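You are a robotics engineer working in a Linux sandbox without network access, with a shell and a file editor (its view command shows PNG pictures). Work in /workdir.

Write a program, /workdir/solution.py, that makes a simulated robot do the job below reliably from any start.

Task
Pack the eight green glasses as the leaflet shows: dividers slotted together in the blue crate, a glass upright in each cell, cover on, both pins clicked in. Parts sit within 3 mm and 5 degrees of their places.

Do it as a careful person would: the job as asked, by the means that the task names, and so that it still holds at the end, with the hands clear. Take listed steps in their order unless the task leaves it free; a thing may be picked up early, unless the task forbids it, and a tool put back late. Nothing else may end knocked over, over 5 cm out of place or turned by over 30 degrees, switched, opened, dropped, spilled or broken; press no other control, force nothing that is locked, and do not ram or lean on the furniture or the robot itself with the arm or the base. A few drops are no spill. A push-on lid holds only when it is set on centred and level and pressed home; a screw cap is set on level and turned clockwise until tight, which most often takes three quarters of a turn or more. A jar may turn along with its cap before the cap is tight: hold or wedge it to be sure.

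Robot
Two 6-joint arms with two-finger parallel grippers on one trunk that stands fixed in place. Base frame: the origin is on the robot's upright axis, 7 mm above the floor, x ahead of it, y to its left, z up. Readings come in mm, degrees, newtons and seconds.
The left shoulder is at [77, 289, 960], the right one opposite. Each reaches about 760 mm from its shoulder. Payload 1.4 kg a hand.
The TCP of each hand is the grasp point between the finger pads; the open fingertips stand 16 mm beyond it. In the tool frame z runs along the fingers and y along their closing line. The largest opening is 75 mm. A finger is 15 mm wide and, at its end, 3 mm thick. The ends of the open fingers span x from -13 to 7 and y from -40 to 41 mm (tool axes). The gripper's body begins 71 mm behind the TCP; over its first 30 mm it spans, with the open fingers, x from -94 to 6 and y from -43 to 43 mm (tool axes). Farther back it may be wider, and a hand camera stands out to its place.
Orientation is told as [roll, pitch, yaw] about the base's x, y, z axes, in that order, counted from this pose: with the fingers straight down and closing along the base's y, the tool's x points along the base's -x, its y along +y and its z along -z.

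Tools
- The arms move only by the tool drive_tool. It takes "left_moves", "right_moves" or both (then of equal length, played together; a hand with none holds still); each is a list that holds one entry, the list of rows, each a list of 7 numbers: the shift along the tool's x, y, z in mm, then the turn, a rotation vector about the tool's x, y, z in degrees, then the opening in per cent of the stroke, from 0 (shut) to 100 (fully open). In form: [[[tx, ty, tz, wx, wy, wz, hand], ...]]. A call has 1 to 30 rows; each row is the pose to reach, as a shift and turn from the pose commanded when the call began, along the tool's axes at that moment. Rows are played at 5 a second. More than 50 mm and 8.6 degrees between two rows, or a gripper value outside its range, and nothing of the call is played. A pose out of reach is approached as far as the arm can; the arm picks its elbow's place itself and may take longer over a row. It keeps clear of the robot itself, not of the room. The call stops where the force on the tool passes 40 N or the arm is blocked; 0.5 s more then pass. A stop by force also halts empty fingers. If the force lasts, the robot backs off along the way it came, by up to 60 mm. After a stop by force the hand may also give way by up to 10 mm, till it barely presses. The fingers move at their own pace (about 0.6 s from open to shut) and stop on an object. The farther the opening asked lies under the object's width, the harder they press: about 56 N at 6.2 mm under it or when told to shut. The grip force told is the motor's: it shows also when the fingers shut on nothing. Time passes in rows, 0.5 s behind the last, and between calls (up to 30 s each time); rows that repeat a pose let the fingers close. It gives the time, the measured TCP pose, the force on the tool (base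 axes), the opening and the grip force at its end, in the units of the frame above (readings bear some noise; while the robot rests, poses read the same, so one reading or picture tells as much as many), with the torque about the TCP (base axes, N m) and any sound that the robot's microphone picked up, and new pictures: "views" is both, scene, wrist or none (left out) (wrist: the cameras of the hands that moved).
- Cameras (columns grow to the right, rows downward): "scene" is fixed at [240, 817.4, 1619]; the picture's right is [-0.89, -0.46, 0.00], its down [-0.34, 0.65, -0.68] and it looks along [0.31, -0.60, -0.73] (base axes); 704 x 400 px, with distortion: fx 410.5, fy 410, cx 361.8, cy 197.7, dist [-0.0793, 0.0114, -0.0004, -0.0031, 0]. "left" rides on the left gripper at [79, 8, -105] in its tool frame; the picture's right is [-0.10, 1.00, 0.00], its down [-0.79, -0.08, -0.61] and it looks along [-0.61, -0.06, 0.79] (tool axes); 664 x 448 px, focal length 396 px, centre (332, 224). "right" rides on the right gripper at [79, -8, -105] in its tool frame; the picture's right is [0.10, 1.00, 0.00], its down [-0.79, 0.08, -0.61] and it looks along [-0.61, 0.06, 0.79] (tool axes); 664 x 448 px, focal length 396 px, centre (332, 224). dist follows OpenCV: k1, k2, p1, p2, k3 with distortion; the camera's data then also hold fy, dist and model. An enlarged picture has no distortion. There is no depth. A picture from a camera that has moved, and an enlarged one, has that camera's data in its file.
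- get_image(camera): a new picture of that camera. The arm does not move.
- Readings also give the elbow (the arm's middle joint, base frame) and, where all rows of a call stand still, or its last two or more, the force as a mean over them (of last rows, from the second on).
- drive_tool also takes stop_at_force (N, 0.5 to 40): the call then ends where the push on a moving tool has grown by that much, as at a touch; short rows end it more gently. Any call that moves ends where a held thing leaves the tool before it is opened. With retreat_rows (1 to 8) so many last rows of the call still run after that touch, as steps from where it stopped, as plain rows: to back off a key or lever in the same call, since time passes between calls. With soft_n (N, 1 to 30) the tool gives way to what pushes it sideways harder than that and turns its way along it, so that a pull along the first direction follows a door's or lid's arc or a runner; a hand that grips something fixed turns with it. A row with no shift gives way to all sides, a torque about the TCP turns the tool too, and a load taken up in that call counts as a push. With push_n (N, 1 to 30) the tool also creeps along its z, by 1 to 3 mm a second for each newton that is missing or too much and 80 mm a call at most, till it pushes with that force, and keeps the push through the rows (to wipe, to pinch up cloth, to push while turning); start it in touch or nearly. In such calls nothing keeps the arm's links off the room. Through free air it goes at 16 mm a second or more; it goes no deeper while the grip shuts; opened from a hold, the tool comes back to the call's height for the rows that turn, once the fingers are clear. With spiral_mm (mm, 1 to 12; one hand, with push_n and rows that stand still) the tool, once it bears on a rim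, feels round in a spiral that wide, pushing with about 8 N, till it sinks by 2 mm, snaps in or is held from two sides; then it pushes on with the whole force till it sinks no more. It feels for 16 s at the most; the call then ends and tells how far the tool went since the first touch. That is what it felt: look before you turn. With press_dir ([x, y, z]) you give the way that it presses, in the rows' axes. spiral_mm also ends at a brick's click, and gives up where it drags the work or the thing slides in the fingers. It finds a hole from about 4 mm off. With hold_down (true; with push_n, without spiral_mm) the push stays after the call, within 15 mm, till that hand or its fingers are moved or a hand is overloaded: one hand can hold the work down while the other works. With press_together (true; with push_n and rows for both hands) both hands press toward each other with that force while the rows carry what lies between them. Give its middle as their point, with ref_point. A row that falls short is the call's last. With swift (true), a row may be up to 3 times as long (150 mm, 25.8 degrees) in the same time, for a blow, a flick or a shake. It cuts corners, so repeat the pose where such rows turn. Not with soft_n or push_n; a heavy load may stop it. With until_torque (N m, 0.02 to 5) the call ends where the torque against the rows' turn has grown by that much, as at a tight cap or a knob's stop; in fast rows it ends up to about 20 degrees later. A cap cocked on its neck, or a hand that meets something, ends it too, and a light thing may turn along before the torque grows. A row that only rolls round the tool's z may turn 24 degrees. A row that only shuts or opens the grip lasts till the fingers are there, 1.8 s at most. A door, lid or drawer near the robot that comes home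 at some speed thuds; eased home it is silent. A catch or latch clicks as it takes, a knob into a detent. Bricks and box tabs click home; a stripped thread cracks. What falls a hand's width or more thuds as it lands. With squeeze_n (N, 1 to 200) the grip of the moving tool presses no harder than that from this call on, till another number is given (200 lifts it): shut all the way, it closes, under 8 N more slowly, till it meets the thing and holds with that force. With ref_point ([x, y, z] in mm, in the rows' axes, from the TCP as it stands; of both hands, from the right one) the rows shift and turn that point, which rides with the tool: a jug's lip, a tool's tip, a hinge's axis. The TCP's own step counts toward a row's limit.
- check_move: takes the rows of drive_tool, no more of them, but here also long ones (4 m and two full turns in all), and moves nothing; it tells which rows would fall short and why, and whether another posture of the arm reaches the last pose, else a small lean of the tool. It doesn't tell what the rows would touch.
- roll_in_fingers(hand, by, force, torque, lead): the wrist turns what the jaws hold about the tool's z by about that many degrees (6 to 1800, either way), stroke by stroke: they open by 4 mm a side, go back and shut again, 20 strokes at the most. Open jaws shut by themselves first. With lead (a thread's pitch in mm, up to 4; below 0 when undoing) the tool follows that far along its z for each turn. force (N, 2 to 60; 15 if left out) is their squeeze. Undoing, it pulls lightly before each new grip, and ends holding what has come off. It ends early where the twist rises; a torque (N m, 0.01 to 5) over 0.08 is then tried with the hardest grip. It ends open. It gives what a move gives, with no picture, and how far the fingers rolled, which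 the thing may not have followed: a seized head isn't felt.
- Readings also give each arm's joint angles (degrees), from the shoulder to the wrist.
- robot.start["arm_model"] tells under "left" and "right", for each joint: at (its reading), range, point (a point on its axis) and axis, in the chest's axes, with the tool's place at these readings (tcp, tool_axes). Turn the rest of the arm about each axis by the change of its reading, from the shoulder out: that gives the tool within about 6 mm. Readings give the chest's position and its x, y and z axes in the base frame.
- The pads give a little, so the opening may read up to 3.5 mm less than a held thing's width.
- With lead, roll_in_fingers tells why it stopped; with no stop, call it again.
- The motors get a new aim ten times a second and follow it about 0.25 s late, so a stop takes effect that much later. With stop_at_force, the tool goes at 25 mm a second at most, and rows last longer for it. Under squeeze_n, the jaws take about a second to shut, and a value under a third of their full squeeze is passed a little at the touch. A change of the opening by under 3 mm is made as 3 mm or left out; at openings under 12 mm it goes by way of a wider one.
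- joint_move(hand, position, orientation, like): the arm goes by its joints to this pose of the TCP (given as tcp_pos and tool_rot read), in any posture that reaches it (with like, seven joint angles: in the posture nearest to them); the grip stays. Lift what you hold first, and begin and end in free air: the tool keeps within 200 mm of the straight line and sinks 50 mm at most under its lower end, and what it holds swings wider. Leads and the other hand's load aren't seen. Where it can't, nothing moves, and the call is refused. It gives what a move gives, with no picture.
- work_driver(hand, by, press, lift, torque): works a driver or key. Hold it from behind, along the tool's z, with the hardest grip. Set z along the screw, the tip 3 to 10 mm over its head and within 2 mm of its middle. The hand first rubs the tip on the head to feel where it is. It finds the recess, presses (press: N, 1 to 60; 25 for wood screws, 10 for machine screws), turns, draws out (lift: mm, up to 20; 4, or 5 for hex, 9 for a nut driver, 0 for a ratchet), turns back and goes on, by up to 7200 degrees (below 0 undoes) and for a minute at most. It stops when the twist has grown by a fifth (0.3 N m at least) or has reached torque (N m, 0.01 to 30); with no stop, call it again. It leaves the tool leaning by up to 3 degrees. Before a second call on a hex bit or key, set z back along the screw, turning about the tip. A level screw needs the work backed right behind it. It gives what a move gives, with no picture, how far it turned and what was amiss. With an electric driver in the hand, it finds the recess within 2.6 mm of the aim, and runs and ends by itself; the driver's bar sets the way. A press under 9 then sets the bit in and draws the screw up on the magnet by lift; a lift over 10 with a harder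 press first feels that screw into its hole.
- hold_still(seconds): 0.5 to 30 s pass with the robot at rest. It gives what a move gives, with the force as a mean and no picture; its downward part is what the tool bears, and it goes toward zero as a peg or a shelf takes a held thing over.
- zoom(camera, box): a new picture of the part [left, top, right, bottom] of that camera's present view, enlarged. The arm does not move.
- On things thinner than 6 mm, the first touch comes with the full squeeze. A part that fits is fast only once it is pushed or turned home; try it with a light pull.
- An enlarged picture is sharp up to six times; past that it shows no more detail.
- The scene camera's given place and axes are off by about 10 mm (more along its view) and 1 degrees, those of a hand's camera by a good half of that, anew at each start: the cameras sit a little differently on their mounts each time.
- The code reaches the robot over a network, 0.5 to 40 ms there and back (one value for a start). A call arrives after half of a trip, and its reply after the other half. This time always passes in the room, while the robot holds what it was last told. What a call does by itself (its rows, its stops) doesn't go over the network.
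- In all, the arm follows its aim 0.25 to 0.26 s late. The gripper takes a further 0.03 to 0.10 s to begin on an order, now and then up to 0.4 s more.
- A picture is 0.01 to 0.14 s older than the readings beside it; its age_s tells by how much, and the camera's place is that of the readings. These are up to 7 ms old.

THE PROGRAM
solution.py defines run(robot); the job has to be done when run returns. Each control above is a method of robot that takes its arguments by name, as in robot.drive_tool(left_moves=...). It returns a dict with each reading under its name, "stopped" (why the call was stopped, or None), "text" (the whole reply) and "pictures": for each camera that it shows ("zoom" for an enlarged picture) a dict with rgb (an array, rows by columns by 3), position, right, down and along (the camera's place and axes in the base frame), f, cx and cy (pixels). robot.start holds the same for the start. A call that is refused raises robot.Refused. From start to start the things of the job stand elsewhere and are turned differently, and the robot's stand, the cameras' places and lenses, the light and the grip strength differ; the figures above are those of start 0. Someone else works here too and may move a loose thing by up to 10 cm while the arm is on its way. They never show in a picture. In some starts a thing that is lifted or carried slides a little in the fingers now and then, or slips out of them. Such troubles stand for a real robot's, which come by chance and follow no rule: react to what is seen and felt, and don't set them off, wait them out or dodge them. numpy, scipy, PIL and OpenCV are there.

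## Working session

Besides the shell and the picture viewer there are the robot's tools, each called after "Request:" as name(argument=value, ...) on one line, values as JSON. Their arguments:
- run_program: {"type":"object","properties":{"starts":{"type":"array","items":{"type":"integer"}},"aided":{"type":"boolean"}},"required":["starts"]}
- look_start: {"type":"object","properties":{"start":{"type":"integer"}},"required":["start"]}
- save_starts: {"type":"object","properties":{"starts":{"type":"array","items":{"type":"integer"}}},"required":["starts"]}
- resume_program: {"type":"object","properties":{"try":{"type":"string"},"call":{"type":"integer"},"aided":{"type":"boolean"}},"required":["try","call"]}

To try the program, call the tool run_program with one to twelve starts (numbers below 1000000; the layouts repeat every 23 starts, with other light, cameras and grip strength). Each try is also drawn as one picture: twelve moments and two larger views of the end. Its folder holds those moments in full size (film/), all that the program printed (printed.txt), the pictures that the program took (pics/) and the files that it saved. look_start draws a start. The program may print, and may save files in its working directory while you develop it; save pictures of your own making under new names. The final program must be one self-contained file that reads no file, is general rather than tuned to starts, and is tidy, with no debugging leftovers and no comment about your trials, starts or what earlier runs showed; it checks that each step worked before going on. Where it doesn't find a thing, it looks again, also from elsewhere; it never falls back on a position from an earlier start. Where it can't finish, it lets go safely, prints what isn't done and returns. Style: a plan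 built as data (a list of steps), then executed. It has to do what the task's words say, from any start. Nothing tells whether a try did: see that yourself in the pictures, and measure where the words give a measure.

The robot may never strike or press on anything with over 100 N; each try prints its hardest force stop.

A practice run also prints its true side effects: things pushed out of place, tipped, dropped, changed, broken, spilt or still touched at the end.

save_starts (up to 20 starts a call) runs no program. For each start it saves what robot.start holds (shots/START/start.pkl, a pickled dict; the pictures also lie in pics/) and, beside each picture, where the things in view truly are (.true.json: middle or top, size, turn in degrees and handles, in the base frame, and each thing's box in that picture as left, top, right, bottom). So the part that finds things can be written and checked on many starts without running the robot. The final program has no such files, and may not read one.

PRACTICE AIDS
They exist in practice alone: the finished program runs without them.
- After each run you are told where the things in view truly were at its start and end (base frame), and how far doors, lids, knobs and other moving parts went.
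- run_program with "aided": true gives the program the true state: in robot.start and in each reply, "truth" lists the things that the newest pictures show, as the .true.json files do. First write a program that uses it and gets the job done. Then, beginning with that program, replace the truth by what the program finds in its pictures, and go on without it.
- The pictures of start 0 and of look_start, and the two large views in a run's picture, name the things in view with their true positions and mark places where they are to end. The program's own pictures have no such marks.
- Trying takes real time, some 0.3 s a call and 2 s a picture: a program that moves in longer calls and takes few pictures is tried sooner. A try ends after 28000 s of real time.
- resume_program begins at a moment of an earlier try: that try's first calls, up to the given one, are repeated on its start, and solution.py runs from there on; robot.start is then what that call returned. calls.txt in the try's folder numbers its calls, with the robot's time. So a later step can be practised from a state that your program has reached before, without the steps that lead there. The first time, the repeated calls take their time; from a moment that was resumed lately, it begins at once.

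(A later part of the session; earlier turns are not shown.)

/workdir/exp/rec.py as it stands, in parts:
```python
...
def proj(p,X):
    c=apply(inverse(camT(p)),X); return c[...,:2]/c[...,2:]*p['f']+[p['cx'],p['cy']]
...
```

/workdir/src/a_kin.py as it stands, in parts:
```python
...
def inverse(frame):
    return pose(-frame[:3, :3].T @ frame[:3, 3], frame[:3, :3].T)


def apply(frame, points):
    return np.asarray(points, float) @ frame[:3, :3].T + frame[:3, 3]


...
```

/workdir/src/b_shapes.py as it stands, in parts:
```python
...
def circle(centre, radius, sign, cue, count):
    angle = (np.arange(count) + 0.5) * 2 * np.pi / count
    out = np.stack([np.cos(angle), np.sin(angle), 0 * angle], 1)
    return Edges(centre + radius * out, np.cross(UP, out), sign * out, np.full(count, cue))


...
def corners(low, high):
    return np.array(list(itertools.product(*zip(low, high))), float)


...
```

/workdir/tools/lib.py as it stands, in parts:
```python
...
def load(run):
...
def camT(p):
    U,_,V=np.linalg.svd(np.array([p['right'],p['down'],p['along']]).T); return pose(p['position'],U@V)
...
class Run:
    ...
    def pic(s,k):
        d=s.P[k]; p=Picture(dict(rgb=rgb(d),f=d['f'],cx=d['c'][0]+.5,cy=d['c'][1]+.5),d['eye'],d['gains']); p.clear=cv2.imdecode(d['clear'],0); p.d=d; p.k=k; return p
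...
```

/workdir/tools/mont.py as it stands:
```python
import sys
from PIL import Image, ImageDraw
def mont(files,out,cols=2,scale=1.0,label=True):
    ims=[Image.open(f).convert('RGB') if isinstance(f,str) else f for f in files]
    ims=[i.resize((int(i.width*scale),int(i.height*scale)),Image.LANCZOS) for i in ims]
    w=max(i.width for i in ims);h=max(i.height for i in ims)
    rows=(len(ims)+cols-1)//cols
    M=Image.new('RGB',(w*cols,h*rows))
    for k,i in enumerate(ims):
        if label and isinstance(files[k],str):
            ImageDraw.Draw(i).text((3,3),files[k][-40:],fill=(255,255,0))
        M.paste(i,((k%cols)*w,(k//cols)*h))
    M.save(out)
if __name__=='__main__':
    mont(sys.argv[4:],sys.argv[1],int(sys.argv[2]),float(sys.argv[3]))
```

View /workdir/view/a.png

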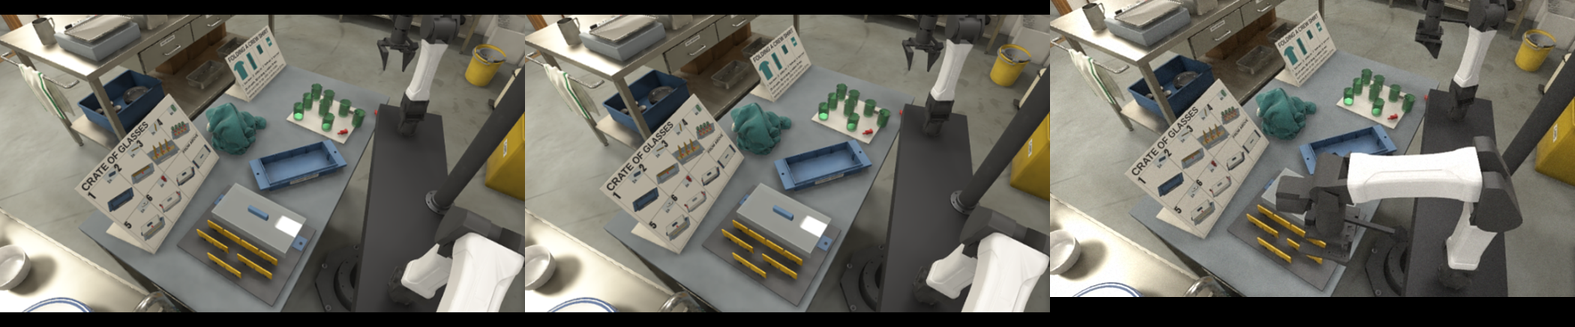

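```bash
cd /workdir && cat > tools/q.py <<'E'
from lib import *
ims=[]
def boxlines(im,proj,lo,hi,col):
    C=corners(lo,hi)
    for a,b in itertools.combinations(range(8),2):
        if (C[a]!=C[b]).sum()==1:
            P=proj(np.linspace(C[a],C[b],60)); 
            for u in P:
                if abs(u).max()<3000: cv2.circle(im,tuple(u.round().astype(int).tolist()),1,col,-1)
lo,hi=(-100,-460,850),(125,460,893)
for s in (9,0):
    d=pickle.load(open(f'shots/{s}/start.pkl','rb'))['pictures']['scene']; T=inverse(camT(d)); im=cv2.resize((255*(d['rgb'][60:400,400:704]/255)**.6).astype(np.uint8),None,fx=2,fy=2,interpolation=cv2.INTER_CUBIC)
    K=np.array([[d['f'],0,d['cx']],[0,d['f'],d['cy']],[0,0,1]])
    boxlines(im,lambda X:(cv2.projectPoints(apply(T,X),np.zeros(3),np.zeros(3),K,np.array(d['dist'],float))[0][:,0]-[400,60])*2,lo,hi,(255,0,255)); ims.append(Image.fromarray(im))
best=[]
for s in (0,2,3,4,5,10,12):
    R=Run(f'runs/016_start{s}')
    for k,d in enumerate(R.P):
        for y in (-460,460):
            q=apply(inverse(d['eye']),(125,y,893))
            if q[2]>0 and k>10: best.append((np.abs(q[:2]/q[2]*[.7,1]+[0,.15]).max(),s,k))
for _,s,k in sorted(best)[:1]:
    p=Run(f'runs/016_start{s}').pic(k); im=(255*(p.rgb/255)**.6).astype(np.uint8); boxlines(im,p.project,lo,hi,(255,0,255)); ims.append(Image.fromarray(im))
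mont(ims,'view/a.png',3,.75)
E
python3 tools/q.py
```

```text
(no output)
```

View /workdir/view/a.png

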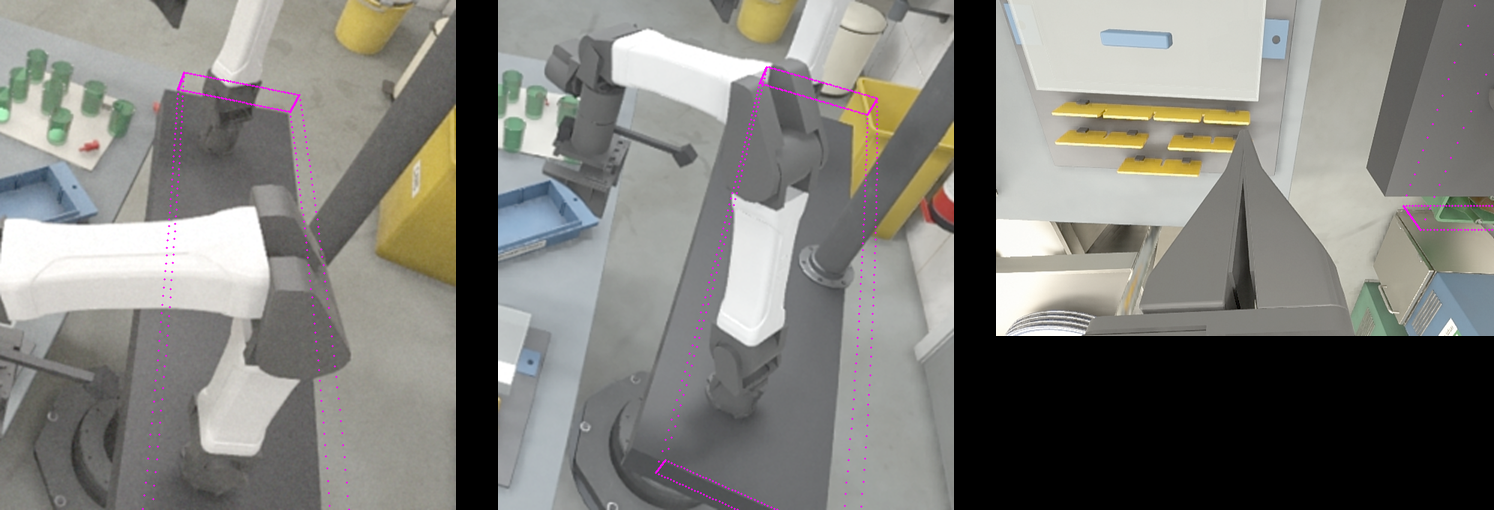

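```bash
cd /workdir && ls -la . src exp tools && wc -l src/*.py && cat src/_head.py src/a_kin.py src/b_shapes.py
```

```text
.:
total 152
drwxr-xr-x 12 agent agent  4096 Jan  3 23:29 .
drwxr-xr-x 22 root  root   4096 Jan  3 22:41 ..
drwx------  3 agent agent  4096 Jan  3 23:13 .config
drwxr-xr-x  2 agent agent  4096 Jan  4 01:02 __pycache__
-rwxr-xr-x  1 agent agent   240 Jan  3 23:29 build.sh
drwxr-xr-x  2 agent agent  4096 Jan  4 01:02 exp
drwxr-xr-x  2 agent agent  4096 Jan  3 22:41 pics
drwxr-xr-x 49 agent agent  4096 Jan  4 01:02 runs
drwxr-xr-x 26 agent agent  4096 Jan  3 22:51 shots
-rw-r--r--  1 agent agent 95880 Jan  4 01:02 solution.py
drwxr-xr-x  2 agent agent  4096 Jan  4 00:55 src
drwxr-xr-x  3 agent agent  4096 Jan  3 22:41 start0
drwxr-xr-x  2 agent agent  4096 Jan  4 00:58 tools
drwxr-xr-x  2 agent agent  4096 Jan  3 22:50 view

exp:
total 68
drwxr-xr-x  2 agent agent 4096 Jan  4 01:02 .
drwxr-xr-x 12 agent agent 4096 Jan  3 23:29 ..
-rw-r--r--  1 agent agent 5697 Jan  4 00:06 dev.py
-rw-r--r--  1 agent agent 1402 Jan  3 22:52 e1.py
-rw-r--r--  1 agent agent  463 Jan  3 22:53 e2.py
-rw-r--r--  1 agent agent 1069 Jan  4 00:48 e20.py
-rw-r--r--  1 agent agent  693 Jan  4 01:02 e21.py
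-rw-r--r--  1 agent agent 1738 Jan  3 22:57 e3.py
-rw-r--r--  1 agent agent 2077 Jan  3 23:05 e4.py
-rw-r--r--  1 agent agent 1894 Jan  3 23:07 e5.py
-rw-r--r--  1 agent agent 1750 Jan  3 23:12 e6.py
-rw-r--r--  1 agent agent  524 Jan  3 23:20 e7.py
-rw-r--r--  1 agent agent 1742 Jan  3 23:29 e8.py
-rw-r--r--  1 agent agent 1052 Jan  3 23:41 e9.py
-rw-r--r--  1 agent agent 4393 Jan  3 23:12 rec.py

src:
total 124
drwxr-xr-x  2 agent agent  4096 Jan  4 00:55 .
drwxr-xr-x 12 agent agent  4096 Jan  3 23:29 ..
-rw-r--r--  1 agent agent   393 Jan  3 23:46 _head.py
-rw-r--r--  1 agent agent  4633 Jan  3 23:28 a_kin.py
-rw-r--r--  1 agent agent 14281 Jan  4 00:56 b_shapes.py
-rw-r--r--  1 agent agent  5373 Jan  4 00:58 b_things.py
-rw-r--r--  1 agent agent  8141 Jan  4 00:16 c_vision.py
-rw-r--r--  1 agent agent 10337 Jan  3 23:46 d_arm.py
-rw-r--r--  1 agent agent 10054 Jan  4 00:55 e_find.py
-rw-r--r--  1 agent agent 11651 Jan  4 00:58 f_bench.py
-rw-r--r--  1 agent agent  8220 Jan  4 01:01 g_choose.py
-rw-r--r--  1 agent agent  8433 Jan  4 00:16 h_scene.py
-rw-r--r--  1 agent agent  7100 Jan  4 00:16 i_hands.py
-rw-r--r--  1 agent agent   862 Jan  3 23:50 j_run.py

tools:
total 140
drwxr-xr-x  2 agent agent 4096 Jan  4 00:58 .
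drwxr-xr-x 12 agent agent 4096 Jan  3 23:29 ..
-rw-r--r--  1 agent agent 1588 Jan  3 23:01 arm_id0.py
-rw-r--r--  1 agent agent 2303 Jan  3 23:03 arm_id1.py
-rw-r--r--  1 agent agent 1317 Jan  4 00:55 ba.py
-rw-r--r--  1 agent agent  645 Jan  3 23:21 col.py
-rw-r--r--  1 agent agent 1344 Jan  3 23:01 crate_ba.py
-rw-r--r--  1 agent agent 6262 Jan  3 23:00 crate_fit.py
-rw-r--r--  1 agent agent  583 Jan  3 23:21 crop.py
-rw-r--r--  1 agent agent 1127 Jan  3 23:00 data.py
-rw-r--r--  1 agent agent 3014 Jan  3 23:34 dims.py
-rw-r--r--  1 agent agent 2471 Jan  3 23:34 dims2.py
-rw-r--r--  1 agent agent  370 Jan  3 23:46 ed.py
-rw-r--r--  1 agent agent  944 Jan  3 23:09 kfit.py
-rw-r--r--  1 agent agent 4908 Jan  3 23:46 lib.py
-rw-r--r--  1 agent agent  704 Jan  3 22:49 mont.py
-rw-r--r--  1 agent agent  161 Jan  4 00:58 plan.sh
-rw-r--r--  1 agent agent 1332 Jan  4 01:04 q.py
-rw-r--r--  1 agent agent 2146 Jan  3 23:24 reach.py
-rw-r--r--  1 agent agent 1343 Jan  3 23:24 reach2.py
-rw-r--r--  1 agent agent 1168 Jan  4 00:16 s.py
-rw-r--r--  1 agent agent  640 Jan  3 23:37 t_bias.py
-rw-r--r--  1 agent agent 1930 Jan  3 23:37 t_crate.py
-rw-r--r--  1 agent agent  646 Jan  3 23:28 t_crate2.py
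-rw-r--r--  1 agent agent 1590 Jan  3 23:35 t_find.py
-rw-r--r--  1 agent agent 1128 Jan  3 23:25 t_fing.py
-rw-r--r--  1 agent agent 2287 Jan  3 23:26 t_fing2.py
-rw-r--r--  1 agent agent  513 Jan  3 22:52 t_kin.py
-rw-r--r--  1 agent agent 1428 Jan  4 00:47 t_lag.py
-rw-r--r--  1 agent agent  461 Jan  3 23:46 t_map.py
-rw-r--r--  1 agent agent 2781 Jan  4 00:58 t_plan.py
-rw-r--r--  1 agent agent 1057 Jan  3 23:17 topmap.py
-rw-r--r--  1 agent agent  811 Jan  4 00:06 v.py
   13 src/_head.py
  131 src/a_kin.py
  289 src/b_shapes.py
  103 src/b_things.py
  170 src/c_vision.py
  213 src/d_arm.py
  180 src/e_find.py
  214 src/f_bench.py
  145 src/g_choose.py
  160 src/h_scene.py
  164 src/i_hands.py
   22 src/j_run.py
 1804 total
"""Packs eight glasses: dividers into the crate, a glass into each cell, cover on, both pins in."""
import copy
import itertools
import math
from collections import namedtuple
from dataclasses import dataclass
from functools import lru_cache

import cv2
import numpy as np
from scipy import ndimage
from scipy.optimize import linear_sum_assignment
from scipy.spatial.transform import Rotation

# ---------------------------------------------------------------- geometry

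UP = np.array([0.0, 0.0, 1.0])
FINGERS_DOWN = np.diag([-1.0, 1.0, -1.0])


def unit(v):
    v = np.asarray(v, float)
    return v / (np.linalg.norm(v, axis=-1, keepdims=True) + 1e-12)


def turn(vector):
    """Rotation matrix of a rotation vector in degrees."""
    return cv2.Rodrigues(np.radians(np.asarray(vector, float)))[0]


def turn_of(matrix):
    """Rotation vector in degrees of a rotation matrix."""
    return Rotation.from_matrix(matrix[:3, :3]).as_rotvec(degrees=True)


def pose(place=(0, 0, 0), axes=None):
    frame = np.eye(4)
    frame[:3, 3] = place
    if axes is not None:
        frame[:3, :3] = axes
    return frame


def shift(x=0.0, y=0.0, z=0.0):
    return pose((x, y, z))


def spin(x=0.0, y=0.0, z=0.0):
    return pose(axes=turn((x, y, z)))


def inverse(frame):
    return pose(-frame[:3, :3].T @ frame[:3, 3], frame[:3, :3].T)


def apply(frame, points):
    return np.asarray(points, float) @ frame[:3, :3].T + frame[:3, 3]


def wrap(angle, period=360.0):
    return (angle + period / 2) % period - period / 2


def heading(frame):
    return math.degrees(math.atan2(frame[1, 0], frame[0, 0]))


def tilt(frame):
    return math.degrees(math.acos(np.clip(frame[2, 2], -1, 1)))


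def levelled(frame):
    return pose(frame[:3, 3]) @ spin(z=heading(frame))


def facing(frame, other):
    """The frame, or its twin half a turn round, whichever points the other's way."""
    return frame if frame[:3, 0] @ other[:3, 0] >= 0 else frame * [-1, -1, 1, 1]


def axes_of(rpy):
    return Rotation.from_euler('xyz', rpy, degrees=True).as_matrix() @ FINGERS_DOWN


def rpy_of(frame):
    return Rotation.from_matrix(frame[:3, :3] @ FINGERS_DOWN).as_euler('xyz', degrees=True)


# ---------------------------------------------------------------- kinematics
# Joints, in degrees: bearing, shoulder, elbow, wrist pitch, wrist yaw, roll.

HANDS = ('left', 'right')
ARM_FOOT = {'left': np.array([60.0, 300.0, 960.0]), 'right': np.array([60.0, -300.0, 960.0])}
SHOULDER, UPPER_ARM, FOREARM, WRIST, TOOL_SIDE, TOOL_LENGTH = 20.0, 264.0, 252.24, 74.0, 44.0, 166.3
ELBOW_BEND = 13.76
JOINT_LOW = np.array([-148.0, -88.0, 2.0, -88.0, -88.0, -118.0])
JOINT_HIGH = np.array([148.0, 118.0, 175.0, 88.0, 88.0, 118.0])


def chain(hand, q):
    """Tool pose, a point on each joint's axis and the axes themselves."""
    a, s, e, p, w, r = np.radians(q)
    out = np.array([math.cos(a), math.sin(a), 0.0])
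    side = np.array([-out[1], out[0], 0.0])

    def link(angle):
        return out * math.sin(angle) + UP * math.cos(angle)

    shoulder = ARM_FOOT[hand] + SHOULDER * out
    elbow = shoulder + UPPER_ARM * link(s)
    wrist = elbow + FOREARM * link(s + e - math.radians(ELBOW_BEND))
    along, across = link(s + e + p), link(s + e + p + math.pi / 2)
    palm = wrist + WRIST * along
    z = along * math.cos(w) - side * math.sin(w)
    y = side * math.cos(w) + along * math.sin(w)
    x, y = across * math.cos(r) + y * math.sin(r), y * math.cos(r) - across * math.sin(r)
    tool = pose(palm + TOOL_SIDE * x + TOOL_LENGTH * z, np.array([x, y, z]).T)
    return (tool, np.array([ARM_FOOT[hand], shoulder, elbow, wrist, palm, palm]),
            np.array([UP, side, side, side, across, z]))


def forward(hand, q):
    return chain(hand, q)[0]


def backward(hand, tools, offsets=np.zeros(6)):
    """Joints for one or many tool poses, and the room (degrees) left to the nearest limit."""
    x, y, z, place = (tools[..., :3, k] for k in range(4))
    palm = place - TOOL_SIDE * x - TOOL_LENGTH * z - ARM_FOOT[hand]
    a = np.arctan2(palm[..., 1], palm[..., 0])
    c, s = np.cos(a), np.sin(a)
    pitch = np.arctan2(z[..., 0] * c + z[..., 1] * s, z[..., 2]) % (2 * np.pi)
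    w = np.arcsin(np.clip(z[..., 0] * s - z[..., 1] * c, -1, 1))
    r = np.arctan2(x[..., 1] * c - x[..., 0] * s, y[..., 1] * c - y[..., 0] * s)
    out = np.hypot(palm[..., 0], palm[..., 1]) - SHOULDER - WRIST * np.sin(pitch)
    high = palm[..., 2] - WRIST * np.cos(pitch)
    cosine = (out ** 2 + high ** 2 - UPPER_ARM ** 2 - FOREARM ** 2) / (2 * UPPER_ARM * FOREARM)
    bend = np.arccos(np.clip(cosine, -1, 1))
    shoulder = np.arctan2(out, high) - np.arctan2(FOREARM * np.sin(bend), UPPER_ARM + FOREARM * np.cos(bend))
    elbow = bend + math.radians(ELBOW_BEND)
    q = np.degrees(np.stack([a, shoulder, elbow, pitch - shoulder - elbow, w, r], -1)) - offsets
    room = np.minimum(q - JOINT_LOW, JOINT_HIGH - q).min(-1)
    stretch = np.where(cosine < 1, np.degrees(bend), (1 - cosine) * 100) - offsets[2] - 12.0
    return q, np.minimum(room, stretch)

# ---------------------------------------------------------------- shapes
# A shape tells which of its edges an eye sees. An edge sample is a point, the edge's direction,
# the side on which its cue is the stronger, and that cue.

Edges = namedtuple('Edges', 'points along side cue')
ANY, BRIGHT, DARK, YELLOW, RED, GREEN, RIM = range(7)
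CUE_WEIGHTS = np.array([[0, 0, 0, 0], [0.58, 0.58, 0.58, 0], [-0.75, -0.55, -0.2, 0], [0.4, 0.3, -0.7, 0],
                        [0, -0.7, -0.7, 0], [0, 0, 0, 1], [0, 0, 0, 1]], np.float32)


def join(groups):
    return Edges(*(np.concatenate(column) for column in zip(*groups)))


def keep(edges, chosen):
    return Edges(*(column[chosen] for column in edges))


def line(start, end, side, cue, step=4.5):
    start, end = np.array(start, float), np.array(end, float)
    count = max(1, round(np.linalg.norm(end - start) / step))
    points = start + np.outer((np.arange(count) + 0.5) / count, end - start)
    return Edges(points, np.tile(unit(end - start), (count, 1)), np.tile(side, (count, 1)), np.full(count, cue))


def circle(centre, radius, sign, cue, count):
    angle = (np.arange(count) + 0.5) * 2 * np.pi / count
    out = np.stack([np.cos(angle), np.sin(angle), 0 * angle], 1)
    return Edges(centre + radius * out, np.cross(UP, out), sign * out, np.full(count, cue))


def mirrored(edges, *axes):
    for axis in axes:
        flip = 1 - 2 * np.eye(3)[axis]
        edges = join([edges, Edges(edges.points * flip, edges.along * flip, edges.side * flip, edges.cue)])
    return edges


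def box(length, width, low, high):
    return (-length, -width, low), (length, width, high)


def corners(low, high):
    return np.array(list(itertools.product(*zip(low, high))), float)


def unhidden(edges, eye, blocks):
    """The edge samples whose line of sight passes through none of the boxes."""
    sight = unit(eye - edges.points)[:, None] + 1e-9
    near = (blocks[:, 0] + 0.05 - edges.points[:, None]) / sight
    far = (blocks[:, 1] - 0.05 - edges.points[:, None]) / sight
    enter, leave = np.minimum(near, far).max(-1), np.maximum(near, far).min(-1)
    return keep(edges, ~(leave > np.maximum(enter, 0) + 0.1).any(1))


def paired(*blocks):
    """Boxes (low, high) and their twins half a turn round."""
    blocks = np.array(blocks, float)
    return np.sort(np.concatenate([blocks, blocks * [-1, -1, 1]]), axis=1)


def placed(shape, frame):
    """The shape as it lies at this frame."""
    def edges_seen(eye):
        edges = shape(apply(inverse(frame), eye))
        return Edges(apply(frame, edges.points), edges.along @ frame[:3, :3].T, edges.side @ frame[:3, :3].T, edges.cue)
    return edges_seen


def together(shapes):
    return lambda eye: join([shape(eye) for shape in shapes])


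def rounded(shape, radius):
    """The silhouette of the shape grown by this radius."""
    def edges_seen(eye):
        edges = shape(eye)
        inward = unit(np.cross(edges.along, eye - edges.points))
        inward *= np.sign((inward * edges.side).sum(1, keepdims=True))
        return edges._replace(points=edges.points - radius * inward, side=inward)
    return edges_seen


class Boxy:
    """Straight edges, hidden by the part's own boxes."""

    def __init__(self, edges, blocks):
        self.edges, self.blocks = edges, blocks

    def __call__(self, eye):
        return unhidden(self.edges, eye, self.blocks)


class Plate:
    """The silhouette of an anticlockwise (x, z) outline with some thickness along y."""

    def __init__(self, outline, half, cue):
        points = np.array([(x, 0.0, z) for x, z in outline])
        ahead = np.roll(points, -1, 0)
        normals = unit(np.cross([0, 1, 0], ahead - points))
        thick = np.array([0.0, half, 0.0])
        groups, faces = [], []
        for start, end, normal, before in zip(points, ahead, normals, np.roll(normals, 1, 0)):
            step = 4.0 if abs(normal[2]) > 0.9 else 2.0
            for side in (thick, -thick):
                groups.append(line(start + side, end + side, -normal - unit(side), cue, step))
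                faces += [(normal, unit(side))] * len(groups[-1].cue)
            if np.cross(normal, before)[1] > 0:
                in_slot = abs(start[0]) < points[:, 0].max() - 5  # there the plate's own shade lies behind
                groups.append(line(start - thick * 0.6, start + thick * 0.6, -normal - before,
                                   BRIGHT if in_slot else cue, 0.42))
                faces += [(normal, before)] * len(groups[-1].cue)
        self.edges, self.faces = join(groups), np.array(faces)

    def __call__(self, eye):
        facing = np.einsum('nkj,nj->nk', self.faces, eye - self.edges.points)
        return keep(self.edges, facing.prod(1) < 0)


def limbs(low, high, eye, cue, step):
    """The two contour lines of a cone between the (z, radius) pairs."""
    slope = (high[1] - low[1]) / (high[0] - low[0])
    cosine = (low[1] + slope * (eye[2] - low[0])) / (math.hypot(eye[0], eye[1]) + 1e-9)
    found = []
    for sign in (1, -1) if abs(cosine) < 1 else ():
        angle = math.atan2(eye[1], eye[0]) + sign * math.acos(cosine)
        out = np.array([math.cos(angle), math.sin(angle), 0.0])
        found.append(line(out * low[1] + UP * low[0], out * high[1] + UP * high[0], -out, cue, step))
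    return found


class Turned:
    """The silhouette of an opaque body with a (z, radius) profile."""

    def __init__(self, profile, cue):
        self.profile, self.cue = np.array(profile, float), cue
        self.rings = join([circle(UP * z, r, -1, cue, int(r * 4)) for z, r in profile])
        self.levels = np.arange(profile[0][0], profile[-1][0] + 0.01, 0.5)
        self.radii = np.interp(self.levels, *self.profile.T)

    def __call__(self, eye):
        groups = [self.rings]
        for low, high in zip(self.profile[:-1], self.profile[1:]):
            groups += limbs(low, high, eye, self.cue, 1.5) if high[0] - low[0] > 1 else []
        edges = join(groups)
        depths = np.array([0.7, 1.5, 2.5, 4, 6, 8, 11, 14, 18, 22, 27, 32, 38])
        passed = edges.points[:, None] + unit(eye - edges.points)[:, None] * np.r_[depths, -depths][:, None]
        inside = np.hypot(passed[..., 0], passed[..., 1]) < np.interp(passed[..., 2], *self.profile.T, 0, 0) - 0.08
        return keep(edges, ~inside.any(1))


# The crate's frame is at the middle of its underside, x along its length.
CRATE_LENGTH, CRATE_BODY, CRATE_WIDTH = 165.5, 135.5, 67.3
INNER_LENGTH, INNER_WIDTH, LIP = 126.4, 58.4, 2.2
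FLOOR, FLANGE_LOW, LEDGE, CRATE_TOP = 4.0, 24.2, 36.0, 46.0
HOLE = 152.4


def crate_shapes():
    flange = mirrored(join([
        line((CRATE_LENGTH, 0, LEDGE), (CRATE_LENGTH, CRATE_WIDTH - 2, LEDGE), UP, ANY),
        line((CRATE_BODY + 2, CRATE_WIDTH, LEDGE), (CRATE_LENGTH - 2, CRATE_WIDTH, LEDGE), UP, ANY, 3),
        line((CRATE_LENGTH, 0, FLANGE_LOW), (CRATE_LENGTH, CRATE_WIDTH - 2, FLANGE_LOW), UP, ANY, 8),
        line((CRATE_BODY + 2, CRATE_WIDTH, FLANGE_LOW), (CRATE_LENGTH - 2, CRATE_WIDTH, FLANGE_LOW), UP, ANY, 6),
        line((CRATE_LENGTH, CRATE_WIDTH, FLANGE_LOW + 2), (CRATE_LENGTH, CRATE_WIDTH, LEDGE - 2), UP, ANY)]), 0, 1)
    holes = mirrored(circle(np.array([HOLE, 0, LEDGE]), 4.25, 1, BRIGHT, 12), 0)
    lip = mirrored(join([
        line((INNER_LENGTH, 8, CRATE_TOP), (INNER_LENGTH, INNER_WIDTH - 2, CRATE_TOP), (1, 0, 0), BRIGHT, 5),
        line((8, INNER_WIDTH, CRATE_TOP), (56, INNER_WIDTH, CRATE_TOP), (0, 1, 0), BRIGHT, 5),
        line((72, INNER_WIDTH, CRATE_TOP), (124, INNER_WIDTH, CRATE_TOP), (0, 1, 0), BRIGHT, 5),
        line((INNER_LENGTH + LIP, 0, CRATE_TOP), (INNER_LENGTH + LIP, 56, CRATE_TOP), (-1, 0, 0), BRIGHT, 10),
        line((0, INNER_WIDTH + LIP, CRATE_TOP), (124, INNER_WIDTH + LIP, CRATE_TOP), (0, -1, 0), BRIGHT, 10)]), 0, 1)
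    floor = mirrored(join([
        line((INNER_LENGTH, 10, FLOOR), (INNER_LENGTH, INNER_WIDTH - 6, FLOOR), (-1, 0, 0), BRIGHT, 7),
        line((10, INNER_WIDTH, FLOOR), (54, INNER_WIDTH, FLOOR), (0, -1, 0), BRIGHT, 7),
        line((74, INNER_WIDTH, FLOOR), (120, INNER_WIDTH, FLOOR), (0, -1, 0), BRIGHT, 7)]), 0, 1)
    walls = paired(((INNER_LENGTH, -CRATE_WIDTH, FLANGE_LOW), (CRATE_LENGTH, CRATE_WIDTH, LEDGE)),
                   ((INNER_LENGTH, -CRATE_WIDTH, 0), (CRATE_BODY, CRATE_WIDTH, LEDGE)),
                   ((-CRATE_BODY, INNER_WIDTH, 0), (CRATE_BODY, CRATE_WIDTH, LEDGE)),
                   ((INNER_LENGTH, -INNER_WIDTH - LIP, 0), (INNER_LENGTH + LIP, INNER_WIDTH + LIP, CRATE_TOP)),
                   ((-INNER_LENGTH - LIP, INNER_WIDTH, 0), (INNER_LENGTH + LIP, INNER_WIDTH + LIP, CRATE_TOP)))
    return (Boxy(join([flange, holes, lip, floor]), walls), Boxy(join([flange, holes, lip]), walls),
            Boxy(keep(flange, abs(flange.points[:, 1]) > 26), np.r_[walls, paired(((-134, -66, 0), (134, 66, 77)))]))


EMPTY_CRATE, CRATE_RIM, CRATE_FLANGES = crate_shapes()

# The other parts' frames are also at the middle of their undersides; the pin's is at its tip.
BOARD = 8.0
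LONG_HALF, SHORT_HALF, DIVIDER_HEIGHT, PITCH = 126.0, 58.0, 40.0, 64.0
COVER_LENGTH, COVER_WIDTH, COVER_HEIGHT, TAB, TAB_WIDTH = 134.1, 66.2, 41.0, 4.3, 21.8
HANDLE_LENGTH, HANDLE_TOP = 35.0, 65.0
HOLDER_SIZE, HOLDER_HOLE = (40.4, 10.4, 17.0), 30.0
GLASS_HEIGHT, GLASS_RADIUS = 66.0, 24.5
PIN_PROFILE = [(0, 2.75), (1.9, 3.95), (16.3, 3.95), (16.31, 9.5), (20, 9.5), (22.9, 7.95), (34.3, 7.95),
               (38.6, 10.55), (41.5, 10.55), (42.4, 9.8)]
PIN_SHAFT, PIN_LENGTH = 16.3, 42.4


def divider_shape(half, slots, slots_up):
    edge = [(half, 36), (half - 2, 40)]
    for x in slots:
        edge += [(x + 3.8, 40), (x + 1.8, 36), (x + 1.8, 19.5), (x - 1.8, 19.5), (x - 1.8, 36), (x - 3.8, 40)]
    outline = [(2 - half, 0), (half - 2, 0), (half, 2)] + edge + [(2 - half, 40), (-half, 36), (-half, 2)]
    return Plate(outline if slots_up else [(-x, DIVIDER_HEIGHT - z) for x, z in outline], 1.5, YELLOW)


def divider_top(half):
    """The lit upper face, which is what shows of a divider in the crate."""
    edges = mirrored(line((8, 1.5, DIVIDER_HEIGHT), (half - 6, 1.5, DIVIDER_HEIGHT), (0, -1, 0), BRIGHT, 5), 0, 1)
    edges = keep(edges, abs(edges.points[:, 0] % PITCH - PITCH / 2) < 26)
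    return lambda eye: edges


def cover_shape():
    top = mirrored(join([line((0, 64.9, 39.4), (132, 64.9, 39.4), (0, -1, 0), BRIGHT),
                         line((132.8, 0, 39.4), (132.8, 64, 39.4), (-1, 0, 0), BRIGHT)]), 0, 1)
    tabs = mirrored(join([line((165.2, 0, TAB), (165.2, TAB_WIDTH - 1, TAB), UP, ANY, 3),
                          line((COVER_LENGTH + 2, TAB_WIDTH, TAB), (164, TAB_WIDTH, TAB), UP, ANY)]), 0, 1)
    holes = mirrored(circle(np.array([HOLE, 0, TAB]), 5.05, 1, BRIGHT, 16), 0)
    blocks = np.array([box(HANDLE_LENGTH, 7, COVER_HEIGHT, HANDLE_TOP), box(COVER_LENGTH, COVER_WIDTH, 0, 40)])
    return together([rounded(Boxy(top, blocks[:1]), 1.3), Boxy(join([tabs, holes]), blocks),
                     rounded(Plate([(-32, 44), (32, 44), (32, 62), (-32, 62)], 4, DARK), 2.9)])


def holder_shape():
    length, width, height = HOLDER_SIZE
    top = mirrored(join([line((0, width, height), (length - 2, width, height), UP, ANY),
                         line((length, 0, height), (length, width - 1, height), UP, ANY)]), 0, 1)
    edges = join([top, mirrored(circle(np.array([HOLDER_HOLE, 0, height]), 4.5, 1, BRIGHT, 16), 0)])
    return lambda eye: edges


GLASS_RIM = circle(UP * GLASS_HEIGHT, 23.3, 1, RIM, 48)
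GLASS_FLOOR, GLASS_FOOT = circle(UP * 10.5, 19.6, -1, GREEN, 28), circle(UP * 0, 21.8, -1, ANY, 28)


def glass_shape(eye):
    """The rim, the floor as far as it shows through the mouth, and the contour of wall and foot."""
    through = GLASS_FLOOR.points + (eye - GLASS_FLOOR.points) * (GLASS_HEIGHT - 10.5) / max(eye[2] - 10.5, 1)
    outer = ((GLASS_FOOT.points - eye) * GLASS_FOOT.side).sum(1) > 0.06 * eye[2]
    return join([GLASS_RIM, keep(GLASS_FLOOR, np.hypot(through[:, 0], through[:, 1]) < 20),
                 keep(GLASS_FOOT, outer == (eye[2] > 0))] + limbs((4, 22), (58, 24.3), eye, ANY, 6))


# One finger's outline in the tool frame, y counted outward from its pad.
FINGER_FRONT = np.array([(4.6, 0, 15.3), (4.6, 2.9, 16), (7.0, 5.5, -10.4), (7.7, 6.7, -17.4), (10.7, 16.8, -49.7),
                         (11.4, 19.6, -56.5), (12.4, 19.4, -67)])
FINGER_BACK = np.array([(4.6, 0, 15.3), (-4.6, 0, 15.3), (-10.2, 0, 11.1), (-21.8, 0, -3.7), (-43.5, 0, -37.7),
                        (-62, 0, -63)])
STROKE = 75.0


def finger_edges(width):
    groups = [line(a, b, (0, 1, 1), BRIGHT, 0.5 if k == 0 else 1.5)
              for k, (a, b) in enumerate(zip(FINGER_FRONT[:4], FINGER_FRONT[1:5]))]
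    groups += [line(a, b, (-1, -1, 1), BRIGHT, 1.5) for a, b in zip(FINGER_BACK[:4], FINGER_BACK[1:5])]
    edges = join(groups)
    return mirrored(edges._replace(points=edges.points + [0, width / 2, 0]), 1)


def gripper_hulls(width):
    """Convex pieces of the gripper that its own camera sees."""
    pieces = [np.r_[FINGER_FRONT[:4], FINGER_BACK[:4]], np.r_[FINGER_FRONT[3:], FINGER_BACK[3:], [(12.4, 0, -67)]]]
    hulls = [(piece + [0, width / 2, 0]) * [1, sign, 1] for piece in pieces for sign in (1, -1)]
    return hulls + [corners((-20, width / 2 - 36, -80), (12.6, width / 2 + 19, -67.5)),
                    corners((-20, -35, -85), (13.4, 44, -77))]


def hand_balls():
    """The shut hand as balls (x, y, z, radius) in the tool frame, and how each moves as the hand opens."""
    balls, spread = [], []
    for z in (15, 10, 4, -4, -12, -22, -35, -50, -65):
        front, thick = (np.interp(-z, -FINGER_FRONT[1:, 2], FINGER_FRONT[1:, k]) for k in (0, 1))
        back = np.interp(-z, -FINGER_BACK[1:, 2], FINGER_BACK[1:, 0])
        for x, y, sign in itertools.product((front, (2 * front + back) / 3, back), (0, thick), (1, -1)):
            balls.append((x, sign * y, z, 0))
            spread.append((0, sign / 2, 0, 0))
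    return np.r_[balls, HAND_BODY], np.r_[spread, 0 * HAND_BODY]


HAND_BODY = np.array([(x, y, -82, 15) for x in (-82, -42, 0) for y in (-32, 0, 32)]
                     + [(92, 0, -120, 26), (50, 0, -135, 15), (-44, 0, -125, 32), (-44, 0, -166, 36)], float)
SHUT_HAND, HAND_SPREAD = hand_balls()


def gripper_balls(widths):
    return SHUT_HAND + np.multiply.outer(widths, HAND_SPREAD)
```

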